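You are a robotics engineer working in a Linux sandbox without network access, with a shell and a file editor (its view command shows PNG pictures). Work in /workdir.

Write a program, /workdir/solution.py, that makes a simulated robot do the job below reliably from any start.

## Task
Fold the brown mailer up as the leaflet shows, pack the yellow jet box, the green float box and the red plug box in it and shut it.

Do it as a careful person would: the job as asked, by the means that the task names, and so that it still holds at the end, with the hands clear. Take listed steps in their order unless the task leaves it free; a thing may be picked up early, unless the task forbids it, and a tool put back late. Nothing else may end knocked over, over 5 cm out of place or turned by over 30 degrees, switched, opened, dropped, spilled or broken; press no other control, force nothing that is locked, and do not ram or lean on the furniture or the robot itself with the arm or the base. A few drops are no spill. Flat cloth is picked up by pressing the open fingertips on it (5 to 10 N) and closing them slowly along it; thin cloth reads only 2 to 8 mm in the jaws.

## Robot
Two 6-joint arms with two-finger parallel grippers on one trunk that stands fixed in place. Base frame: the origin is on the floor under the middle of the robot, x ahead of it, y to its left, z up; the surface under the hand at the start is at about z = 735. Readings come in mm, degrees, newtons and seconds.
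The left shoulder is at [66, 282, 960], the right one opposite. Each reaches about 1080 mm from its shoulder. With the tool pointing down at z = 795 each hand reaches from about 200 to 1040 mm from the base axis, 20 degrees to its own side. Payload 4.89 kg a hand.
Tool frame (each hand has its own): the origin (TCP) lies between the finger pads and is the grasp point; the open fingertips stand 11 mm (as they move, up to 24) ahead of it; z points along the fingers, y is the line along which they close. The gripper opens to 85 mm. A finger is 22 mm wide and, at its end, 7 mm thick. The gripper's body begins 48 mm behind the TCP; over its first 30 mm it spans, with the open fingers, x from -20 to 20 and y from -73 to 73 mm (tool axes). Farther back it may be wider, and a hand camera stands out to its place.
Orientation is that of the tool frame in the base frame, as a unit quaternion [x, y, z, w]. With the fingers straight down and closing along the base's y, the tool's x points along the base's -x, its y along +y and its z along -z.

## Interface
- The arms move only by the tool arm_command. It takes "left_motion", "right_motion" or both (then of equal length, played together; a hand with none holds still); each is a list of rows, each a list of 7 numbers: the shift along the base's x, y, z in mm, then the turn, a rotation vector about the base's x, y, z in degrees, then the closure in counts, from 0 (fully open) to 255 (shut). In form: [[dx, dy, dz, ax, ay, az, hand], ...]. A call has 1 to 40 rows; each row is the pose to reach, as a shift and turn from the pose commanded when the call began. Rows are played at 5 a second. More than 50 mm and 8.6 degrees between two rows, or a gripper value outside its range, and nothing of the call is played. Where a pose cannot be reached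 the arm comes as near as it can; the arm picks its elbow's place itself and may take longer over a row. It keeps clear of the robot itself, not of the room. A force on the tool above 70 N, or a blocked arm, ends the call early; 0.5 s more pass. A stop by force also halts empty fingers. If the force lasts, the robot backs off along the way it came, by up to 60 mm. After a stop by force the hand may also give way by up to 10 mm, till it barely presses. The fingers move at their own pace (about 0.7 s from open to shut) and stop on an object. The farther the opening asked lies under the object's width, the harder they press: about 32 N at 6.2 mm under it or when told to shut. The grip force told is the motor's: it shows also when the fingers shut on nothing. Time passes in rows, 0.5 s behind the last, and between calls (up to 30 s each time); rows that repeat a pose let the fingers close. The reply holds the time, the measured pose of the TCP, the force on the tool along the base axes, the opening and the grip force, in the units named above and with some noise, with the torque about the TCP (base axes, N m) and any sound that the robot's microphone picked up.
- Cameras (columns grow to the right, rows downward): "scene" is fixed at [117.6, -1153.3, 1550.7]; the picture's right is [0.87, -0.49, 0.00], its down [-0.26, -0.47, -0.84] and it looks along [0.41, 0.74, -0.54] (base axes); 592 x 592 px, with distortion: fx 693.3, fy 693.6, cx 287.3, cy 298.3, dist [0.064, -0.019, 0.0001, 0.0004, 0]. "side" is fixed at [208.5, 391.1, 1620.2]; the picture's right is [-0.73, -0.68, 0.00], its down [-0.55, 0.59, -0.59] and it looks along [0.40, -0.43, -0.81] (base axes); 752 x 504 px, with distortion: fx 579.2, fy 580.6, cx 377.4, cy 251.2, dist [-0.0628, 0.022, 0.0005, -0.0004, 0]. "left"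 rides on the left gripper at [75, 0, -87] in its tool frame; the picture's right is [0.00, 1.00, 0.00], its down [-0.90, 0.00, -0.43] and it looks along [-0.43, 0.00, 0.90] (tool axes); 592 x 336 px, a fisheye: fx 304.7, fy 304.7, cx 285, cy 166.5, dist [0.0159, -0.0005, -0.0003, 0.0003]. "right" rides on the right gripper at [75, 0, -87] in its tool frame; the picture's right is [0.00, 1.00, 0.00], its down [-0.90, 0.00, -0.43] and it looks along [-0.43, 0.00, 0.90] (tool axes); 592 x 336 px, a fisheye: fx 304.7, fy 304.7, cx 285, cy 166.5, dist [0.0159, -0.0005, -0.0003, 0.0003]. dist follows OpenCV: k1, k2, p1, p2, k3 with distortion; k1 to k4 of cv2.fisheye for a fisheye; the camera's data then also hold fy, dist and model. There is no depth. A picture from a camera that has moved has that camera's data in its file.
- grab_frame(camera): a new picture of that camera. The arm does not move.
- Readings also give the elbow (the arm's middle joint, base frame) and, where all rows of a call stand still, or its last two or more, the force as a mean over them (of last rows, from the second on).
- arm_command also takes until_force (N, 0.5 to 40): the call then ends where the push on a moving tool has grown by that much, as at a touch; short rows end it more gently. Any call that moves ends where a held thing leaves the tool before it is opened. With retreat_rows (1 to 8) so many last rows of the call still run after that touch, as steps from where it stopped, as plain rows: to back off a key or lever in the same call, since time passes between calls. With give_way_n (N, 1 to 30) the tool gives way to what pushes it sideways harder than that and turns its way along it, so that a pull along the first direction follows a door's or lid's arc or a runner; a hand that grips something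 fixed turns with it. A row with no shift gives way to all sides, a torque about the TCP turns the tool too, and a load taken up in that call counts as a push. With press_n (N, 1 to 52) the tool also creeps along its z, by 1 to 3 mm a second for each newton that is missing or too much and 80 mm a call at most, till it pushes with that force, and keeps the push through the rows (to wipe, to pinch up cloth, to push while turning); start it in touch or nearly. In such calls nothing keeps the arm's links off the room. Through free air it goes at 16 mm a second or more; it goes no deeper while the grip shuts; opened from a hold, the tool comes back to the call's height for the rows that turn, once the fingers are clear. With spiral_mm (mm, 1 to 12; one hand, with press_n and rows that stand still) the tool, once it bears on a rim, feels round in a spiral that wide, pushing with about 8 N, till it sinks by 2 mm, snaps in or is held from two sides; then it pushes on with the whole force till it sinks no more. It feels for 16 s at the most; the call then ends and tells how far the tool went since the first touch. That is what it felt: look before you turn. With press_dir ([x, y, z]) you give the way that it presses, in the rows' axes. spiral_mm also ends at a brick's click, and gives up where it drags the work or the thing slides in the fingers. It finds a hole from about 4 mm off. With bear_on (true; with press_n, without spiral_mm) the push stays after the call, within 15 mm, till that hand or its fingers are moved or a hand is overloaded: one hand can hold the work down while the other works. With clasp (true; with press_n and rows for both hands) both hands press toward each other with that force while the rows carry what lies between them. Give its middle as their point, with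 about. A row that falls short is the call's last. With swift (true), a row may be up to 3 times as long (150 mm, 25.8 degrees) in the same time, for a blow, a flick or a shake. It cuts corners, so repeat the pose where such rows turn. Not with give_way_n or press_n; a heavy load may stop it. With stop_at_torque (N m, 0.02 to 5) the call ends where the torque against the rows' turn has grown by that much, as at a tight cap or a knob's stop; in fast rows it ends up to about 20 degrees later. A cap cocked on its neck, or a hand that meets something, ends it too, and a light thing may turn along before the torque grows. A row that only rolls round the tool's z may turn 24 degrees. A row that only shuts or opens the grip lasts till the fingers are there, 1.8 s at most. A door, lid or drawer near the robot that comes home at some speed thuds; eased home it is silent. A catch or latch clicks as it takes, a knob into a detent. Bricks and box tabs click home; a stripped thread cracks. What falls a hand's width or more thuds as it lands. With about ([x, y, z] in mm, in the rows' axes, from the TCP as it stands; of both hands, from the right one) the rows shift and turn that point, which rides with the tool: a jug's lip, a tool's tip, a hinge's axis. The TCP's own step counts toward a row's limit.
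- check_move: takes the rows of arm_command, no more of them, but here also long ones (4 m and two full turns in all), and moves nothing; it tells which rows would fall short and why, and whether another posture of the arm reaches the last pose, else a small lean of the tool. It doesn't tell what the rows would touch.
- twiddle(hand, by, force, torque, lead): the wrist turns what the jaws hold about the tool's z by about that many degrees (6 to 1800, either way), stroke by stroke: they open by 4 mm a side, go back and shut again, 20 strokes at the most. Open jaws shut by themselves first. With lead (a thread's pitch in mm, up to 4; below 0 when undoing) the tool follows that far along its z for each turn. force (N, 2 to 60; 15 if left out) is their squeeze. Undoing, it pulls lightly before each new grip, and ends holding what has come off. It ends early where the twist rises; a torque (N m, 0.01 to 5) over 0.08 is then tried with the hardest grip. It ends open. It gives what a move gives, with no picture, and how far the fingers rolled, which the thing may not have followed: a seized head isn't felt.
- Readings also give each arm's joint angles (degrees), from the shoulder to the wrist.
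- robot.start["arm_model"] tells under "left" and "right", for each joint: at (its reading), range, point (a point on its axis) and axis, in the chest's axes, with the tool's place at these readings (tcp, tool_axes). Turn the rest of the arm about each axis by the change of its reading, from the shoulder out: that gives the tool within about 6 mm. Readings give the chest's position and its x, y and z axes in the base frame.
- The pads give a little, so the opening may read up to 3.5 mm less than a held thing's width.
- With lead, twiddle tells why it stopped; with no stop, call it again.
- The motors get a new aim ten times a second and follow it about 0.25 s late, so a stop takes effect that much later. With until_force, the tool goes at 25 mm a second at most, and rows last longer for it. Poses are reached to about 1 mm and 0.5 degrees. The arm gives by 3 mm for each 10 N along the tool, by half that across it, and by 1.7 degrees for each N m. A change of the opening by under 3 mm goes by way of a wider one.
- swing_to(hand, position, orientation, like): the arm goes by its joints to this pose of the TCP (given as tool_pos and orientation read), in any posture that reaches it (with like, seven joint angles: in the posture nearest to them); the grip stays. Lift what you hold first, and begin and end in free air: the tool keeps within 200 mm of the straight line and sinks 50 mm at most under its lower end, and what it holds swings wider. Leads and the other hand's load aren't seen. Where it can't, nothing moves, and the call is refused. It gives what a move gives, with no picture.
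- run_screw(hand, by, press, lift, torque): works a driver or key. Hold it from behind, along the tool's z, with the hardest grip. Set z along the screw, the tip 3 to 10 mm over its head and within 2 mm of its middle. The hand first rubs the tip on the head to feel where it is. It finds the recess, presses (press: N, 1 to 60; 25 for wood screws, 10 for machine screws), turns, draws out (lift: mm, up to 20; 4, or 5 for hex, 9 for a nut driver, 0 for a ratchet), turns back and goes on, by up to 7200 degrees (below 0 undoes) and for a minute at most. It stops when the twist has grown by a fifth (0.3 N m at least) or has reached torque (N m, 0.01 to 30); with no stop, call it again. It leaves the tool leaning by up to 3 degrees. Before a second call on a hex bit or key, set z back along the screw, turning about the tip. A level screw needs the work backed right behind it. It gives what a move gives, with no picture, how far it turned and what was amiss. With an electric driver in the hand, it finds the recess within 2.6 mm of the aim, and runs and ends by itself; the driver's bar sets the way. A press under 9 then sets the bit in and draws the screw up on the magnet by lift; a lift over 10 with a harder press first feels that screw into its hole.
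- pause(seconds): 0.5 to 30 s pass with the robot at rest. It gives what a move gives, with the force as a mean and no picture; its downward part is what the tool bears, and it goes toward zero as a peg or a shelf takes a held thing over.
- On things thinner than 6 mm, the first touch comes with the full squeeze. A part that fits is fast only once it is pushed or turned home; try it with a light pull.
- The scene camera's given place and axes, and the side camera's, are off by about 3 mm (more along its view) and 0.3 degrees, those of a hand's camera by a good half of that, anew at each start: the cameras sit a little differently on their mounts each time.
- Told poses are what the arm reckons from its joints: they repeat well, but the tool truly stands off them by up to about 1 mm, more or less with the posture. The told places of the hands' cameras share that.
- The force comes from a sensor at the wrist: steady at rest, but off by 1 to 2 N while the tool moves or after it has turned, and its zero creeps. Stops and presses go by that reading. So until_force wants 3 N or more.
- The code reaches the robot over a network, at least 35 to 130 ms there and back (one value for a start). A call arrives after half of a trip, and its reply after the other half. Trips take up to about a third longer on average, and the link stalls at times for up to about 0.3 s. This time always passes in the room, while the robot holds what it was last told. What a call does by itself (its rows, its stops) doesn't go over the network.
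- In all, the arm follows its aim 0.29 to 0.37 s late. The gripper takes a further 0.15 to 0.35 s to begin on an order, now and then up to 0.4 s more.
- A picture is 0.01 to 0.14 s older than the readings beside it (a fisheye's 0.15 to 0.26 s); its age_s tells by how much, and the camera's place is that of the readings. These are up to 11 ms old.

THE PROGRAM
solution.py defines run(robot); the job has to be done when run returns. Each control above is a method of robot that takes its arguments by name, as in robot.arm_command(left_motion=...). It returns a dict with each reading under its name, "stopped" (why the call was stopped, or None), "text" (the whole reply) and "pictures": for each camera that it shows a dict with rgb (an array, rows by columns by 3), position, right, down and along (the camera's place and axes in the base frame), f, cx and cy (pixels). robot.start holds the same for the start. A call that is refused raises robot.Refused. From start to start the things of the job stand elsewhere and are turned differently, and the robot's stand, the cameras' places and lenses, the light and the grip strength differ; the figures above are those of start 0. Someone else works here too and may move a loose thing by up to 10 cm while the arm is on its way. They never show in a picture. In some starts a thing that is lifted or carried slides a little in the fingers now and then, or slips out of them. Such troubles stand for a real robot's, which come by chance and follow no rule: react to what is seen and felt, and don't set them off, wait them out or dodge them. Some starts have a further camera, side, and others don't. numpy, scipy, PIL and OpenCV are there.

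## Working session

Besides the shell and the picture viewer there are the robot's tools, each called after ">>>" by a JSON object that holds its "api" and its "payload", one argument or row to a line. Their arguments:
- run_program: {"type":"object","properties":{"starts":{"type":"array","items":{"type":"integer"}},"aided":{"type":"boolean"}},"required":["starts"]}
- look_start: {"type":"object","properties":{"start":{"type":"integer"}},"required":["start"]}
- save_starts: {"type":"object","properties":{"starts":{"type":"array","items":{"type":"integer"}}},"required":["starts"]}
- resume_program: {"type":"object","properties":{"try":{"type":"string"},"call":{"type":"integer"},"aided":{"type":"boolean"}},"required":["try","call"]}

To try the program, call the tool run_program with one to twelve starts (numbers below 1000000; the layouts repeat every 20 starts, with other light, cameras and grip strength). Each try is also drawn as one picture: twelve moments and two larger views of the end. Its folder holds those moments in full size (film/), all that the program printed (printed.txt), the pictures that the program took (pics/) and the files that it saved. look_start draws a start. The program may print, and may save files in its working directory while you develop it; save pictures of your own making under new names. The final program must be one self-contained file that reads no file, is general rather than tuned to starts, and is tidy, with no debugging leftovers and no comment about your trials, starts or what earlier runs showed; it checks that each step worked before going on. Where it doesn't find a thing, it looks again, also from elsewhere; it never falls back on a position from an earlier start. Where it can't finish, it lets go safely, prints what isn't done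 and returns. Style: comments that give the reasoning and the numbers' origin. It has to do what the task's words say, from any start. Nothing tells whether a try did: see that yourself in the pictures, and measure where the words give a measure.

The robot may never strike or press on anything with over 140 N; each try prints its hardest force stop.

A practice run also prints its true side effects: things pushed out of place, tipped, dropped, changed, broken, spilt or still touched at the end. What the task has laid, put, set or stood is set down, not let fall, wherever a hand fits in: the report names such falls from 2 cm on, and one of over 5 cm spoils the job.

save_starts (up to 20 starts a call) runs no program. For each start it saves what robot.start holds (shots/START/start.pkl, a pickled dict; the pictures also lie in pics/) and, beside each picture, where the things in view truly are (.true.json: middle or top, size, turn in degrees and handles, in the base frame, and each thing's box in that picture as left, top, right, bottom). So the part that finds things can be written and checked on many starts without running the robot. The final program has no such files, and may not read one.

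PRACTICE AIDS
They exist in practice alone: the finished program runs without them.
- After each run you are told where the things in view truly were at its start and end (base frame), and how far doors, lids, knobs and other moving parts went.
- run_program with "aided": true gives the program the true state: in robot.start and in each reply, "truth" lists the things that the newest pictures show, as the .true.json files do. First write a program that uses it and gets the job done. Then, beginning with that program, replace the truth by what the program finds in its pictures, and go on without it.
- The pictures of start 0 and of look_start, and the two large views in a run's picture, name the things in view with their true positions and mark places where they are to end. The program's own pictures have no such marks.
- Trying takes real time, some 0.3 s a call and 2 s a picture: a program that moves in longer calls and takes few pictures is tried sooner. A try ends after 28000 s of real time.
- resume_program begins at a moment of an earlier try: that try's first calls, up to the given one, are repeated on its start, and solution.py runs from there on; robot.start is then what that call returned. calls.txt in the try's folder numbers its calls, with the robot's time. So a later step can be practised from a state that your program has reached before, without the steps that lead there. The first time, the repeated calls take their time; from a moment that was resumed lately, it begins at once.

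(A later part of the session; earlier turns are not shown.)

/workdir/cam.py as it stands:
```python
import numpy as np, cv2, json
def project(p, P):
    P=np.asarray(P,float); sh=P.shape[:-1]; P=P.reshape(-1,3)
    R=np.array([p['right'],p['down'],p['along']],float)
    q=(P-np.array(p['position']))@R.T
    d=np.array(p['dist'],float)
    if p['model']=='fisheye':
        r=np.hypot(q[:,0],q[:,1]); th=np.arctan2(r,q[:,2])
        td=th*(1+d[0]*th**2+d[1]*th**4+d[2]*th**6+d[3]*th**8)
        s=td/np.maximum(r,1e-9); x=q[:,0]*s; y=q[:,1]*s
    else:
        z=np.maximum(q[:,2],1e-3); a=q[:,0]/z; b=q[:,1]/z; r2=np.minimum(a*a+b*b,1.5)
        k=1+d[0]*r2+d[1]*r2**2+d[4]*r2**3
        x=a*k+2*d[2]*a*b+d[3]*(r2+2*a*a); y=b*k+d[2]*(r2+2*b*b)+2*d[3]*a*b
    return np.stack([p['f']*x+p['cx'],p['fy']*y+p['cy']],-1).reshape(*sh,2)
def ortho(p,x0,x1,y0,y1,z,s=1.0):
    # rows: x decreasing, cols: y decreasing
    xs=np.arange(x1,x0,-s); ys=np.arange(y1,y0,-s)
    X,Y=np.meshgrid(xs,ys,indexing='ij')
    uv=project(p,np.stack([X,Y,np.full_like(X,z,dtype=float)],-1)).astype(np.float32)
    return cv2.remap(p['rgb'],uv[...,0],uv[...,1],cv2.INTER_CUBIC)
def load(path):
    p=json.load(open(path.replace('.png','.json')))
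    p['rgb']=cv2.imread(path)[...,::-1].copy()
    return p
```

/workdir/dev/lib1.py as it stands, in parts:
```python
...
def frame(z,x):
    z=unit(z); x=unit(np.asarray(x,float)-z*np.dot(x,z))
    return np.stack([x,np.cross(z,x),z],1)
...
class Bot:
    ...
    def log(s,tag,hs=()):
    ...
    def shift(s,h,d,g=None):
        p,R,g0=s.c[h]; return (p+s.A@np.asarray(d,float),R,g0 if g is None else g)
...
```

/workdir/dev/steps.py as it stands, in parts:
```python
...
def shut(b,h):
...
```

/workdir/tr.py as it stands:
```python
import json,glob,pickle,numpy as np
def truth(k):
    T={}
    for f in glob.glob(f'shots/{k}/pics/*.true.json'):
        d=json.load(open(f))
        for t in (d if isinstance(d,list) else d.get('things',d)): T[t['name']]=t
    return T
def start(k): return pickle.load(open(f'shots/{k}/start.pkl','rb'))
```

View /workdir/v/a.png

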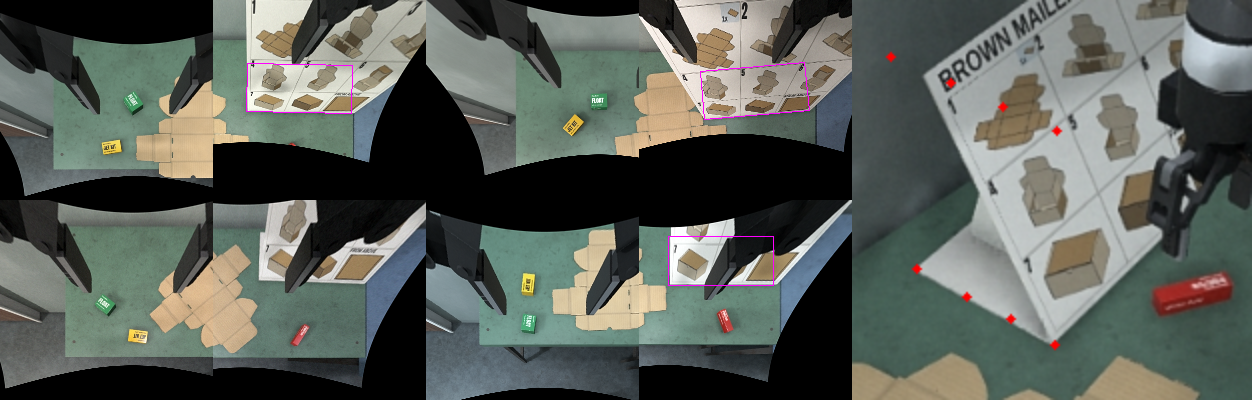

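```bash
cd /workdir; python3 - <<'E'
from cam import *; import glob
ims=[]
for f in sorted(glob.glob('runs/01[49]*/pics/*left.png')+glob.glob('runs/02[05-8]*/pics/*left.png')):
    p=load(f); im=np.log(cv2.GaussianBlur(p['rgb'].astype(np.float32),(0,0),.8)+4); a=im[...,0]-im[...,1]; b=im[...,2]-im[...,1]
    m=(a<-.15)&(b<-.03)&(im[...,1]>4); c=(a-b>.25)&(im[...,1]>4)
    print(f[5:8],f[-12:-9],np.round([np.median(x[k]) for k in(m,c) for x in(a,b,im[...,1])],2),end=' | ')
    ims.append((f,p['rgb'],a-b))
sel=[x for x in ims if x[0][5:8] in('020','025','027')]; print([x[0][5:] for x in sel])
sel=[sel[i] for i in(0,2,5)]
s0=cv2.imread('shots/14/pics/000_scene.png'); s1=cv2.imread(sorted(glob.glob('runs/028*/pics/*scene.png'))[-1])
top=np.hstack([x[1][::-1,::-1,::-1] for x in sel]); bot=np.hstack([np.dstack([np.clip((x[2][::-1,::-1]+.2)*300,0,255).astype(np.uint8)]*3) for x in sel[1:]]+[cv2.absdiff(s0,s1)[130:466]*2])
cv2.imwrite('v/a.png',cv2.resize(np.vstack([top,bot]),None,fx=.85,fy=.85,interpolation=cv2.INTER_AREA))
E
```

```text
014 000 [-0.23 -0.13  4.93  0.14 -0.25  5.23] | 014 002 [-0.23 -0.14  4.9   0.14 -0.26  5.14] | 014 024 [-0.23 -0.13  5.06  0.14 -0.26  5.26] | 019 025 [-0.23 -0.13  4.95  0.14 -0.27  5.15] | 019 053 [-0.25 -0.15  4.64  0.14 -0.36  4.37] | 020 057 [-0.23 -0.14  4.9   0.14 -0.27  5.21] | 020 104 [-0.25 -0.15  4.85  0.15 -0.29  4.96] | 025 137 [-0.23 -0.13  4.96  0.14 -0.29  5.05] | 025 155 [-0.23 -0.14  4.95  0.14 -0.34  4.53] | 026 171 [-0.24 -0.14  4.96  0.14 -0.28  5.14] | 026 179 [-0.23 -0.14  4.88  0.15 -0.32  4.8 ] | 026 207 [-0.24 -0.14  4.96  0.14 -0.33  4.92] | 027 204 [-0.23 -0.14  4.99  0.14 -0.3   5.  ] | 027 212 [-0.23 -0.14  4.92  0.14 -0.32  4.88] | 027 223 [-0.24 -0.15  4.89  0.14 -0.34  4.93] | 027 242 [-0.24 -0.15  4.89  0.15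 -0.33  4.93] | 028 226 [-0.25 -0.15  4.8   0.14 -0.35  4.84] | 028 244 [-0.24 -0.14  4.89  0.16 -0.31  4.99] | ['020_start14/pics/057_left.png', '020_start14/pics/104_left.png', '025_start14/pics/137_left.png', '025_start14/pics/155_left.png', '027_start14/pics/204_left.png', '027_start14/pics/212_left.png', '027_start14/pics/223_left.png', '027_start14/pics/242_left.png']
```

View /workdir/v/a.png

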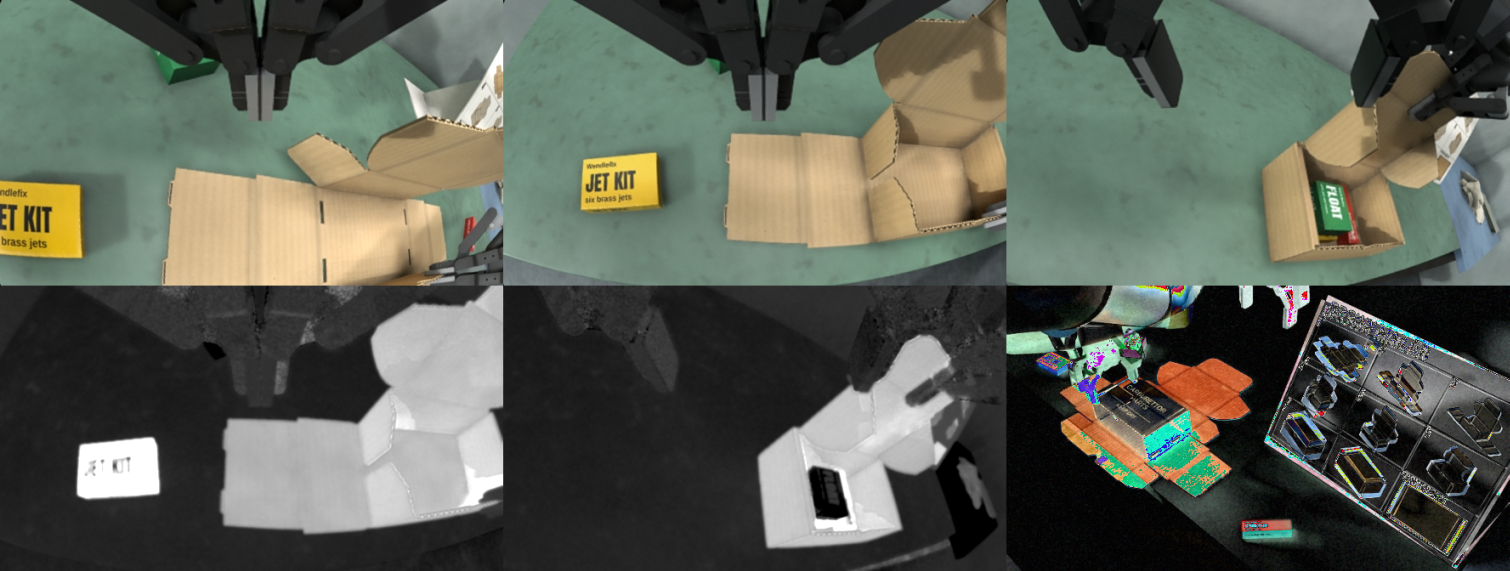

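```bash
cd /workdir; mkdir -p src
cat > src/1_core.py <<'E'
"""Fold the brown mailer, pack the three small boxes in it and shut it.

The order is the leaflet's: back and front wall up, the four ears in, the side walls
up and rolled over till their tabs click, then (once packed) wings, tuck and lid.
One hand always holds the card while the other folds, because the blank weighs far
less than its creases push back. A hinged model of the blank is fitted to the hand
cameras' pictures before each step, to aim it, and after it, to check it.

Units are mm, degrees and N. The mailer's own frame has its origin on the table under
the middle of its base: u points to the lid, v to the left, w up.
"""
from collections import namedtuple

import cv2
import numpy as np
from scipy import ndimage
from scipy.spatial.transform import Rotation

LEFT, RIGHT = HANDS = 'left', 'right'
SIGN = {LEFT: 1, RIGHT: -1}
OTHER = {LEFT: RIGHT, RIGHT: LEFT}
U, V, W = np.eye(3)
TABLE_Z = 735.0     # from the robot's description
OPEN = 85.0


class Setback(Exception):
    """A step did not work out; the message says what was seen or felt."""


# ---------------------------------------------------------------- geometry

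def sin(degrees):
    return np.sin(np.radians(degrees))


def cos(degrees):
    return np.cos(np.radians(degrees))


def wrap(degrees, period=360):
    return (degrees + period / 2) % period - period / 2


def turn(axis, degrees):
    return Rotation.from_rotvec(np.asarray(axis, float) * degrees, degrees=True).as_matrix()


def turn_between(start, end):
    return Rotation.from_matrix(end @ start.T).as_rotvec(degrees=True)


def tool(side=0, fwd=0, yaw=0):
    """Tool axes: fingers down and closing along v, turned by yaw, the wrist then leaning
    to the left by side and toward the robot by fwd."""
    return turn(V, -fwd) @ turn(U, -side) @ turn(W, yaw) @ np.diag([-1.0, 1.0, -1.0])


def tip_ahead(gap):
    """How far the fingertips stand ahead of the TCP: they swing on 57.5 mm links, from
    11 mm when open to 24 mm when shut."""
    return np.sqrt(57.5 ** 2 - (gap / 2 - 5.6) ** 2) - 33.2


def tip_reach(axes, direction):
    """How far the corner of the shut fingertips (22 x 14 mm) stands out in a direction."""
    return 11 * abs(direction @ axes[:, 0]) + 7 * abs(direction @ axes[:, 1])


# The blank, measured in rectified hand-camera pictures. It hinges about its mid-plane.
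CARD = 3.0
HALF = CARD / 2
BASE_U, BASE_V, WALL, LID, TUCK = 54.0, 88.2, 65.0, 104.5, 58.8
EAR_V, WING_V, RIDGE_V = 85.2, 77.3, 156.6      # creases of ears and wings, middle of a wall top
RIM = 68.0                                      # height of the folded walls
Panel = namedtuple('Panel', 'parent hinge axis outline')


def blank_panels():
    """The flat blank's panels, parents first; a positive angle folds toward the shut box."""
    def both_sides(points):
        return points + [(u, -v) for u, v in reversed(points)]

    panels = {
        'base': Panel(None, None, None, both_sides([(-54, 88.2), (54, 88.2)])),
        'front': Panel('base', (-54, 0), V, both_sides(
            [(-54, 85.2), (-119.2, 85.2), (-119.2, 10.5), (-110, 5)])),
        'back': Panel('base', (54, 0), -V, both_sides([(54, 85.2), (119, 85.2)])),
        'lid': Panel('back', (119, 0), -V, both_sides([(119, 77.3), (223.5, 77.3)])),
        'tuck': Panel('lid', (223.5, 0), -V, both_sides(
            [(223.5, 72.5), (258, 72.5), (275, 65), (282.3, 48)]))}
    ear = [(57.3, 85.2), (117, 85.2), (115.5, 110), (101.4, 134.7), (61, 134.7), (57.3, 131)]
    wing = [(122, 77.3), (217, 77.3), (197.5, 133), (166, 133), (150, 122), (136, 110),
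            (129, 99.5), (124, 89)]
    for side, s in SIGN.items():
        for name, parent, outline in (
                ('front ear', 'front', [(-u, v) for u, v in ear]),
                ('back ear', 'back', ear),
                ('wing', 'lid', wing),
                ('outer', 'base', [(-55.3, 88.2), (55.3, 88.2), (55.3, 153.2), (-55.3, 153.2)]),
                ('top', f'{side} outer', [(-51, 153.2), (51, 153.2), (51, 160), (-51, 160)]),
                ('inner', f'{side} top', [(-51, 160), (51, 160), (48, 223), (38.5, 223), (38.5, 226),
                                          (18.5, 226), (18.5, 223), (-18.5, 223), (-18.5, 226),
                                          (-38.5, 226), (-38.5, 223), (-48, 223)])):
            panels[f'{side} {name}'] = Panel(parent, (0, s * outline[0][1]), s * U,
                                             [(u, s * v) for u, v in outline])
    return panels


def along_outline(outline, step):
    """Points about `step` apart round a polygon, and the direction of the edge at each."""
    corners = np.c_[outline, np.zeros(len(outline))]
    points, directions = [], []
    for a, b in zip(corners, np.roll(corners, -1, axis=0)):
        length = np.linalg.norm(b - a)
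        count = int(np.ceil(length / step))
        points += list(np.linspace(a, b, count, endpoint=False))
        directions += [(b - a) / length] * count
    return np.array(points), np.array(directions)


PANELS = blank_panels()
EDGES = {name: along_outline(panel.outline, 6) for name, panel in PANELS.items()}
EDGE_PANEL = np.concatenate([[name] * len(points) for name, (points, _) in EDGES.items()])


def to_base(state, points):
    """Mailer frame to base frame. A state holds x, y, yaw and each crease's angle."""
    return np.asarray(points, float) @ turn(W, state['yaw']).T + [state['x'], state['y'], TABLE_Z]


def card_edges(state):
    """For every edge point of the folded model, in the base frame: where it is on the outer
    face, where on the inner face, and the edge's direction."""
    placed, rows = {}, []
    for name, panel in PANELS.items():
        if panel.parent is None:
            axes, origin = turn(W, state['yaw']), to_base(state, [0, 0, 0])
        else:
            axes, origin = placed[panel.parent]
            fold, hinge = turn(panel.axis, state.get(name, 0)), np.array([*panel.hinge, HALF])
            axes, origin = axes @ fold, origin + axes @ (hinge - fold @ hinge)
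        placed[name] = axes, origin
        points, directions = EDGES[name]
        outer = points @ axes.T + origin
        rows.append([outer, outer + CARD * axes[:, 2], directions @ axes.T])
    return np.concatenate(rows, axis=1)


# ---------------------------------------------------------------- motion

# A TCP pose with the fingers' opening; pace, if given, caps the mm per row on the way to it.
Pose = namedtuple('Pose', 'place axes gap pace', defaults=[None])


class Arms:
    """Plays paths of absolute poses and keeps track of the pose last commanded."""

    def __init__(self, robot):
        self.robot = robot
        self.reply = robot.start
        self.aim = {hand: self.measured(hand) for hand in HANDS}
        self.clicks = 0

    def measured(self, hand):
        return Pose(np.array(self.reply[f'{hand}_tool_pos'], float),
                    Rotation.from_quat(self.reply[f'{hand}_orientation']).as_matrix(),
                    min(self.reply[f'{hand}_opening'], OPEN))

    def held_back(self, hand):
        """How far the tool stands off its aim. The arm gives about 0.4 mm per N, and unlike
        the force sensor this has no zero that drifts."""
        return self.measured(hand).place - self.aim[hand].place

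    def _rows(self, paths, pace, swing):
        """Cuts the paths into rows, so that both hands pass their n-th poses together."""
        rows = {hand: [self.aim[hand]] for hand in paths}
        for index in range(max(map(len, paths.values()))):
            legs = {hand: (rows[hand][-1], path[min(index, len(path) - 1)])
                    for hand, path in paths.items()}
            count = max(max(np.linalg.norm(b.place - a.place) / (b.pace or pace),
                            np.linalg.norm(turn_between(a.axes, b.axes)) / swing, 1)
                        for a, b in legs.values())
            for hand, (a, b) in legs.items():
                spin = turn_between(a.axes, b.axes)
                rows[hand] += [Pose(a.place + part * (b.place - a.place), turn(spin, part) @ a.axes, b.gap)
                               for part in np.linspace(0, 1, int(np.ceil(count)) + 1)[1:]]
        return {hand: hand_rows[1:] for hand, hand_rows in rows.items()}

    def _send(self, rows, options):
        motions = {f'{hand}_motion': [np.r_[row.place - self.aim[hand].place,
                                            turn_between(self.aim[hand].axes, row.axes),
                                            255 * (1 - np.clip(row.gap / OPEN, 0, 1))].tolist()
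                                      for row in hand_rows] for hand, hand_rows in rows.items()}
        try:
            self.reply = self.robot.arm_command(**motions, **options)
        except self.robot.Refused as refusal:
            raise Setback(f'a move was refused ({refusal})') from refusal
        self.clicks += sum(line.count('click') for line in self.reply['text'].splitlines()
                           if line.startswith('heard'))
        self.aim.update({hand: hand_rows[-1] for hand, hand_rows in rows.items()})
        if self.reply['stopped']:       # any stop makes the measured poses the commanded ones
            self.aim = {hand: self.measured(hand)._replace(gap=self.aim[hand].gap) for hand in HANDS}
        return self.reply['stopped']

    def move(self, paths, pace=40, swing=8, dwell=0, **options):
        """Runs {hand: pose or poses} at no more than pace mm and swing degrees a row, then stays
        for dwell rows. With until_force it returns whether it touched; else a stop is a Setback."""
        rows = self._rows({hand: path if isinstance(path, list) else [path]
                           for hand, path in paths.items()}, pace, swing)
        rows = {hand: hand_rows + hand_rows[-1:] * dwell for hand, hand_rows in rows.items()}
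        total, done, restarts = len(next(iter(rows.values()))), 0, 0
        while done < total:
            before = dict(self.aim)
            stop = self._send({hand: r[done:done + 40] for hand, r in rows.items()}, options)
            if not stop:
                done += 40
            elif 'left the tool' in stop and restarts < 8:
                # Card that gives way between the fingers is reported so too. Go on from the nearest
                # row and restore the holding hand's press; a real loss shows in the opening.
                restarts += 1
                rows = {hand: rows.get(hand, [before[hand]] * total) for hand in HANDS}
                done += int(np.argmin(np.sum(
                    [[np.linalg.norm(row.place - self.aim[hand].place)
                      + 200 * np.linalg.norm(row.axes - self.aim[hand].axes)
                      for row in rows[hand][done:done + 40]] for hand in HANDS], axis=0)))
            elif 'until_force' in options:
                return True
            else:
                raise Setback(stop)
        return False

    def pinch(self, hand):
        """Shuts the fingers where they are and returns what they then measure."""
        self.move({hand: self.aim[hand]._replace(gap=0)})
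        return self.measured(hand).gap

E
cat > src/2_vision.py <<'E'

# ---------------------------------------------------------------- vision

ITEMS = {'red plug box': (85, 22, 22), 'yellow jet box': (70, 45, 17), 'green float box': (60, 50, 24)}
# log(red / blue) over the table's own is about 0.5 on card and 0.1 on grey or white.
CARD_WARMTH = 0.28
# A plan of everything the arms can reach, in cells of 5 mm: rows run along x, columns along y.
CELL = 5.0
PLAN = np.stack(np.meshgrid(np.arange(150, 1200, CELL), np.arange(-900, 900, CELL), [TABLE_Z],
                            indexing='ij'), axis=-1)[:, :, 0]


def sample(image, pixels):
    """Bilinear values of an image at (column, row) pixels of any shape; 0 outside."""
    return ndimage.map_coordinates(image.astype(np.float32), [pixels[..., 1], pixels[..., 0]], order=1)


def plan_cells(points):
    """(column, row) in the plan of base-frame points."""
    return ((np.asarray(points)[..., :2] - PLAN[0, 0, :2]) / CELL)[..., ::-1]


def largest_part(mask):
    labels, count = ndimage.label(mask)
    return labels == 1 + np.argmax(np.bincount(labels.ravel())[1:]) if count else mask


class View:
    """One picture with its camera, and its pixels sorted by colour."""

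    def __init__(self, camera, picture, table_colour=None):
        self.camera, self.picture = camera, picture
        self.rgb = cv2.GaussianBlur(np.asarray(picture['rgb'], np.float32), (0, 0), 0.7)
        log = np.log(self.rgb + 4)
        colour = np.dstack([log[..., 0] - log[..., 1], log[..., 2] - log[..., 1], log.max(axis=2)])
        # Each camera has its own cast and gain, so colours count from the green table's.
        self.table_colour = self._table_colour(colour) if table_colour is None else table_colour
        red, blue, light = np.moveaxis(colour - self.table_colour, 2, 0)
        self.warmth = red - blue
        lit = light > -1.1                      # darker than that are the black hands
        self.table = lit & (abs(red) < 0.1) & (abs(blue) < 0.1)
        self.card = lit & (self.warmth > CARD_WARMTH) & (red < 0.55) & (blue > -0.5)
        self.white = (light > 0.25) & (red > 0.1) & (self.warmth < CARD_WARMTH)
        self.backdrop = self.table | ((light > -0.4) & (self.warmth < CARD_WARMTH))
        self.item = {'red plug box': lit & (red > 0.65) & (blue > -0.35),
                     'yellow jet box': lit & (blue < -0.55) & (red > 0.2) & (red < 0.6),
                     'green float box': lit & (red < -0.16) & (blue < -0.08)}

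    def _table_colour(self, colour):
        """The commonest colour among the greener half of what lies ahead of the robot."""
        pixels = self.project(PLAN[(abs(PLAN[..., 0] - 680) < 200) & (abs(PLAN[..., 1]) < 500)])
        seen = np.stack([sample(colour[..., k], pixels) for k in range(3)], axis=1)
        seen = seen[seen[:, 2] > 4.2]
        seen = seen[seen[:, 1] < np.median(seen[:, 1]) + 0.12]      # not the bluish floor
        seen = seen[seen[:, 0] <= np.percentile(seen[:, 0], 5) + 0.1]
        return np.median(seen, axis=0)

    def project(self, points, state=None):
        """Pixels of base-frame points. A state may hold this camera's error on its mount."""
        picture = self.picture
        mount = np.array([(state or {}).get((self.camera, k), 0.0) for k in range(6)])
        axes = np.array([picture['right'], picture['down'], picture['along']])
        local = ((points - np.array(picture['position'])) @ axes.T - mount[:3]) @ turn(mount[3:], 1)
        across, ahead = local[..., :2], local[..., 2:]
        radius = np.maximum(np.linalg.norm(across, axis=-1, keepdims=True), 1e-9)
        k = picture.get('dist', [0] * 5)
        if picture.get('model') == 'fisheye':
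            r = np.arctan2(radius, ahead)
            bent = r * np.polyval([k[3], k[2], k[1], k[0], 1], r * r)
        else:   # the tangential terms stay under a fifth of a pixel
            r = radius / np.maximum(ahead, 1e-3)
            bent = r * np.polyval([k[4], k[1], k[0], 1], np.minimum(r * r, 1.5))
        return (across / radius * bent * [picture['f'], picture.get('fy', picture['f'])]
                + [picture['cx'], picture['cy']])

    def silhouette(self, outer, inner):
        """The model's mask, from the pixels of its edge points on either face."""
        mask = np.zeros(self.card.shape, np.uint8)
        for pixels in (outer, (outer + inner) / 2, inner):
            for name in PANELS:
                cv2.fillPoly(mask, [np.round(pixels[EDGE_PANEL == name] * 8).astype(np.int32)], 1, shift=3)
        return cv2.morphologyEx(mask, cv2.MORPH_CLOSE, np.ones((3, 3), np.uint8))

    def match_outline(self, state, edges, reach):
        """Pairs the model's silhouette with the card's outline, up to `reach` pixels across it.
        Returns the faces and numbers of the paired edge points, their normals and pixels found."""
        outer, inner, ahead = self.project(np.array([edges[0], edges[1], edges[0] + edges[2]]), state)
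        mask = self.silhouette(outer, inner)
        normal = (ahead - outer)[:, ::-1] * [1, -1]
        normal /= np.linalg.norm(normal, axis=1, keepdims=True) + 1e-9
        index, normal = np.tile(np.arange(len(outer)), 2), np.r_[normal, -normal]
        face = (np.sum((inner - outer)[index] * normal, axis=1) > 0).astype(int)
        start = np.array([outer, inner])[face, index]
        behind, *beyond = (sample(mask, start + k * normal) for k in (-4, 2, 5))
        keep = (behind > 0.9) & (sum(beyond) < 0.3)
        face, index, normal, start = face[keep], index[keep], normal[keep], start[keep]

        steps = np.arange(-reach - 2, reach + 4)
        line = start[:, None] + steps[:, None] * normal[:, None]
        over = sample(self.warmth, line) - CARD_WARMTH
        here, after = over[:, 2:-3], over[:, 3:-2]
        crossing = ((here > 0) & (after <= 0) & (sample(self.card, line)[:, :-5] > 0.9)
                    & (sample(self.backdrop, line)[:, 5:] > 0.9))
        offsets = np.where(crossing, steps[2:-3] + here / np.maximum(here - after, 1e-6), np.inf)
        offset = np.take_along_axis(offsets, abs(offsets).argmin(axis=1)[:, None], axis=1)
        keep = np.isfinite(offset[:, 0])
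        return face[keep], index[keep], normal[keep], start[keep] + offset[keep] * normal[keep]

    def mismatch(self, state):
        """Pixels where the model and the picture plainly differ, and the model's pixels of card."""
        mask = self.silhouette(*self.project(card_edges(state)[:2], state))
        inside, outside = (cv2.distanceTransform(m, cv2.DIST_L2, 3) for m in (mask, 1 - mask))
        wrong = (self.table & (inside > 2)) | (self.card & (outside > 2) & (outside < 60))
        return wrong.sum(), (self.card & (inside > 0)).sum()


def misfit(views, state):
    """The share of the mailer's picture area that the model gets wrong."""
    wrong, right = np.sum([view.mismatch(state) for view in views], axis=0)
    return (wrong + 1) / (wrong + right + 1)


def fit_outline(views, state, doubt, reaches=(24, 24, 12, 12, 6, 3, 3)):
    """Gauss-Newton fit of the model's silhouette to the views. `doubt` names the free entries
    of the state, each with how far off it may well be."""
    state, keys = dict(state), list(doubt)
    prior = np.array([state.get(key, 0.0) for key in keys], float)
    values, stiffness = prior.copy(), np.array([doubt[key] for key in keys], float) ** -2
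    for reach in reaches:
        state.update(zip(keys, values))
        nudged = [state] + [{**state, key: state[key] + 0.05} for key in keys]
        edges = [card_edges(each) for each in nudged]
        errors = []
        for view in views:
            face, index, normal, found = view.match_outline(state, edges[0], reach)
            errors.append([np.sum((view.project(points[face, index], each) - found) * normal, axis=1)
                           for each, points in zip(nudged, edges)])
        errors = np.concatenate(errors, axis=1)
        slopes = (errors[1:] - errors[0]) / 0.05
        weighted = slopes * 0.5 / (1 + (errors[0] / (reach / 4)) ** 2) ** 2     # outliers fade
        values -= np.linalg.solve(weighted @ slopes.T + np.diag(stiffness),
                                  weighted @ errors[0] + stiffness * (values - prior))
    state.update(zip(keys, values))
    return state


def plan_votes(views, kind, height=0):
    """For each cell of the plan, how many views show `kind(view)` there at that height."""
    return sum(sample(kind(view), view.project(PLAN + height * W)) for view in views)


def footprint(state):
    """The cells of the plan that the mailer covers."""
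    cells, mask = plan_cells(card_edges(state)[0]), np.zeros(PLAN.shape[:2], np.uint8)
    for name in PANELS:
        cv2.fillPoly(mask, [np.round(cells[EDGE_PANEL == name]).astype(np.int32)], 1)
    return mask > 0


def find_blank(views):
    """The flat blank's rough pose anywhere on the table: card inside its outline, none round it."""
    card, table = plan_votes(views, lambda v: v.card), plan_votes(views, lambda v: v.table)
    evidence = ((card - table) / np.maximum(card + table, 1)).astype(np.float32)
    half, found = 64, []        # cells: the blank reaches 286 mm from its origin
    for yaw in range(-180, 180, 4):
        shape = footprint({'x': PLAN[half, 0, 0], 'y': PLAN[0, half, 1], 'yaw': yaw})
        shape = shape[:2 * half + 1, :2 * half + 1]
        score = cv2.filter2D(evidence, -1, 2.0 * shape - ndimage.binary_dilation(shape, iterations=5),
                             borderType=cv2.BORDER_CONSTANT)
        found.append((score.max(), *PLAN[np.unravel_index(score.argmax(), score.shape)][:2], yaw))
    return dict(zip(('x', 'y', 'yaw'), max(found)[1:]))


def find_table(views, state):
    """The table top's and the leaflet's cells in the plan. The leaflet stands where some view
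    shows white paper and none shows the table."""
    bare = ndimage.binary_opening(plan_votes(views, lambda v: v.table) > 0.6, np.ones((3, 3)))
    blank = ndimage.binary_dilation(footprint(state), iterations=2)
    bare &= largest_part(bare | blank)
    rows, columns = (np.flatnonzero(bare.sum(axis=axis) > least) for axis, least in ((1, 40), (0, 12)))
    if not len(rows) or not len(columns):
        raise Setback('the table top was not seen')
    table = np.zeros_like(bare)
    table[rows[0]:rows[-1] + 1, columns[0]:columns[-1] + 1] = True
    paper = ndimage.binary_closing(plan_votes(views, lambda v: v.white) > 0.6, np.ones((15, 15)))
    return table, largest_part(ndimage.binary_opening(table & paper & ~bare & ~blank, np.ones((9, 9))))


def spot_item(views, name, table):
    """Roughly where on the table a small box's colour is thickest, or None."""
    length, width, height = ITEMS[name]
    votes = ndimage.gaussian_filter(plan_votes(views, lambda v: v.item[name], 0.7 * height) * table, 4)
    return PLAN[np.unravel_index(votes.argmax(), votes.shape)][:2] if votes.max() > 0.15 else None


def fit_item(view, state, name, near, floor=0):
    """(x, y, yaw) of a small box within 110 mm of `near`, seen from above, or None. Its top is a
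    rectangle of known size with an edge on all four sides, filled by its colour or by glare."""
    length, width, height = ITEMS[name]
    filled = np.maximum(view.item[name], 0.45 * view.white)

    def best_at(centre, yaw, span, step):
        along, across = (np.arange(-size / 2 - span, size / 2 + span, step) for size in (length, width))
        axes = turn(W, yaw)
        points = (along[:, None, None] * axes[:, 0] + across[None, :, None] * axes[:, 1]
                  + [*centre, TABLE_Z + floor + height])
        pixels = view.project(points, state).astype(np.float32)
        flat = np.log(cv2.remap(view.rgb, pixels, None, cv2.INTER_LINEAR,
                                borderMode=cv2.BORDER_REPLICATE) + 10)
        cells = np.array([length, width]) / step
        score = fill = ndimage.uniform_filter(sample(filled, pixels), cells.astype(int))
        for axis in (0, 1):
            edge = np.minimum(np.linalg.norm(np.gradient(flat, axis=axis), axis=2) / step, 0.3)
            edge = ndimage.uniform_filter1d(edge, int(0.85 * cells[1 - axis]), axis=1 - axis)
            for way in (-0.5, 0.5):
                score = score * np.sqrt(abs(ndimage.shift(edge, np.eye(2)[axis] * way * cells[axis], order=1)))
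        best = np.unravel_index(score.argmax(), score.shape)
        return score[best], fill[best], *points[best][:2], yaw

    _, _, x, y, yaw = max(best_at(near, yaw, 110, 2.0) for yaw in range(-90, 90, 5))
    score, fill, *pose = max(best_at((x, y), yaw + more, 5, 0.5) for more in range(-4, 5))
    return np.array(pose) if fill > 0.3 and score > 0.002 else None

E
cat > vt1.py <<'E'
import time
exec(open('src/1_core.py').read()+open('src/2_vision.py').read())
from tr import truth,start
ims=[]
for k in range(20):
    s=start(k); T=truth(k); t0=time.time()
    vs=[View(c,p) for c,p in s['pictures'].items()]
    st=find_blank(vs); t1=time.time(); hv=[v for v in vs if v.camera in HANDS]
    st2=fit_outline(hv,st,dict(x=30,y=30,yaw=10)); t2=time.time()
    m=T['brown mailer']; e=lambda st:np.round([st['x']-m['centre'][0],st['y']-m['centre'][1],wrap(st['yaw']-m['yaw']-90)],1).tolist()
    tab,lf=find_table(vs,st2); P=PLAN[tab]; Q=PLAN[lf]
    sp=[spot_item(vs,n,tab) for n in ITEMS]
    l=T.get('mailer leaflet'); lt=None
    if l: q=np.array([[a*210,b*96.5,0] for a in(1,-1) for b in(1,-1)])@turn(W,l['yaw']).T+l['centre']; lt=(round(q[:,0].min()),round(q[:,1].max()))
    print(k,e(st),e(st2),round(misfit(hv,st2),3),'tab',P[0,:2],P[-1,:2],'lf',Q[:,0].min(),Q[:,1].max(),lt,[None if p is None else round(np.linalg.norm(p-T[n]['centre'][:2])) for p,n in zip(sp,ITEMS)],f'{t1-t0:.1f} {t2-t1:.1f}')
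    im=np.dstack([lf*200+footprint(st2)*120,tab*80+(plan_votes(vs,lambda v:v.table)>.6)*80,footprint(st2)*200]).astype(np.uint8)[::-1,::-1]; ims.append(im[20:-20,20:-20])
cv2.imwrite('v/a.png',np.vstack([np.hstack(ims[i:i+5]) for i in range(0,20,5)]))
E
python3 vt1.py
```

```text
0 [4.0, -3.0, 1.0] [-0.5, -2.2, -0.4] 0.0 tab [ 515. -660.] [1050.  550.] lf 795.0 -225.0 (785, -219) [12, 5, 14] 0.6 0.1
1 [1.0, 2.0, -1.0] [-0.9, -1.5, -0.1] 0.004 tab [ 510. -610.] [1050.  595.] lf 825.0 -190.0 None [10, 11, 13] 0.5 0.0
2 [0.0, -3.0, 0.0] [-4.1, 0.1, -0.0] 0.036 tab [ 565. -555.] [1095.  645.] lf 865.0 -130.0 None [11, 3, 15] 0.5 0.0
3 [1.0, 2.0, 0.0] [-0.0, 1.4, 0.0] 0.016 tab [ 400. -660.] [945. 545.] lf 710.0 -225.0 (706, -228) [16, 7, 20] 0.5 0.0
4 [3.0, 0.0, 0.0] [-1.3, 0.1, 0.1] 0.013 tab [ 460. -615.] [1000.  600.] lf 785.0 -185.0 None [9, 3, 11] 0.5 0.0
5 [-1.0, -1.0, 0.0] [-1.8, -6.6, -0.5] 0.008 tab [ 345. -560.] [905. 675.] lf 650.0 -145.0 (641, -135) [18, 2, 12] 0.5 0.0
6 [2.0, 4.0, -2.0] [2.4, -2.3, 0.0] 0.073 tab [ 370. -710.] [900. 490.] lf 630.0 -260.0 (621, -247) [7, 8, 10] 0.5 0.0
7 [0.0, 2.0, 1.0] [1.9, 0.4, -0.2] 0.019 tab [ 415. -655.] [950. 545.] lf 735.0 -230.0 (729, -231) [12, 7, 12] 0.5 0.0
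8 [3.0, -3.0, 0.0] [0.2, -1.1, -0.3] 0.041 tab [ 455. -715.] [1000.  490.] lf 755.0 -270.0 (746, -266) [8, 19, 16] 0.5 0.0
9 [-3.0, -2.0, 0.0] [-3.7, -1.2, -0.6] 0.027 tab [ 465. -620.] [1010.  660.] lf 770.0 -185.0 None [12, 4, 17] 0.5 0.0
10 [0.0, 2.0, 0.0] [0.9, -1.7, -0.2] 0.011 tab [ 405. -660.] [950. 540.] lf 735.0 -135.0 (729, -227) [12, 6, 20] 0.5 0.0
11 [3.0, 2.0, 0.0] [-0.9, -0.9, 0.1] 0.016 tab [ 465. -510.] [1000.  710.] lf 770.0 -90.0 None [11, 3, 17] 0.5 0.0
12 [0.0, 0.0, -1.0] [0.4, -2.7, 0.4] 0.01 tab [ 410. -660.] [945. 550.] lf 685.0 -210.0 (675, -203) [10, 14, 16] 0.5 0.0
13 [4.0, 5.0, -2.0] [0.3, -2.1, -0.2] 0.024 tab [ 505. -565.] [1050.  650.] lf 765.0 20.0 (760, -119) [13, 12, 24] 0.5 0.0
14 [5.0, 2.0, 0.0] [-0.1, -0.8, 0.2] 0.002 tab [ 415. -560.] [950. 660.] lf 660.0 -135.0 (647, -136) [21, 13, 12] 0.5 0.0
15 [5.0, 1.0, -2.0] [1.5, -1.5, -0.1] 0.017 tab [ 415. -705.] [950. 505.] lf 740.0 -280.0 None [8, 2, 12] 0.5 0.0
16 [1.0, 5.0, 0.0] [-1.3, -0.5, -0.3] 0.012 tab [ 465. -510.] [1000.  690.] lf 750.0 -75.0 None [10, 5, 11] 0.5 0.0
17 [3.0, -2.0, -1.0] [0.7, -2.0, -0.1] 0.025 tab [ 420. -710.] [945. 495.] lf 715.0 -265.0 (706, -258) [1, 10, 15] 0.5 0.0
18 [0.0, -3.0, 2.0] [-2.1, -1.0, 0.2] 0.027 tab [ 365. -710.] [895. 510.] lf 700.0 -285.0 (695, -280) [6, 11, 10] 0.5 0.0
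19 [1.0, -7.0, 1.0] [-1.2, -5.0, -0.2] 0.02 tab [ 520. -655.] [1055.  540.] lf 835.0 -220.0 (828, -221) [4, 6, 5] 0.5 0.0
```

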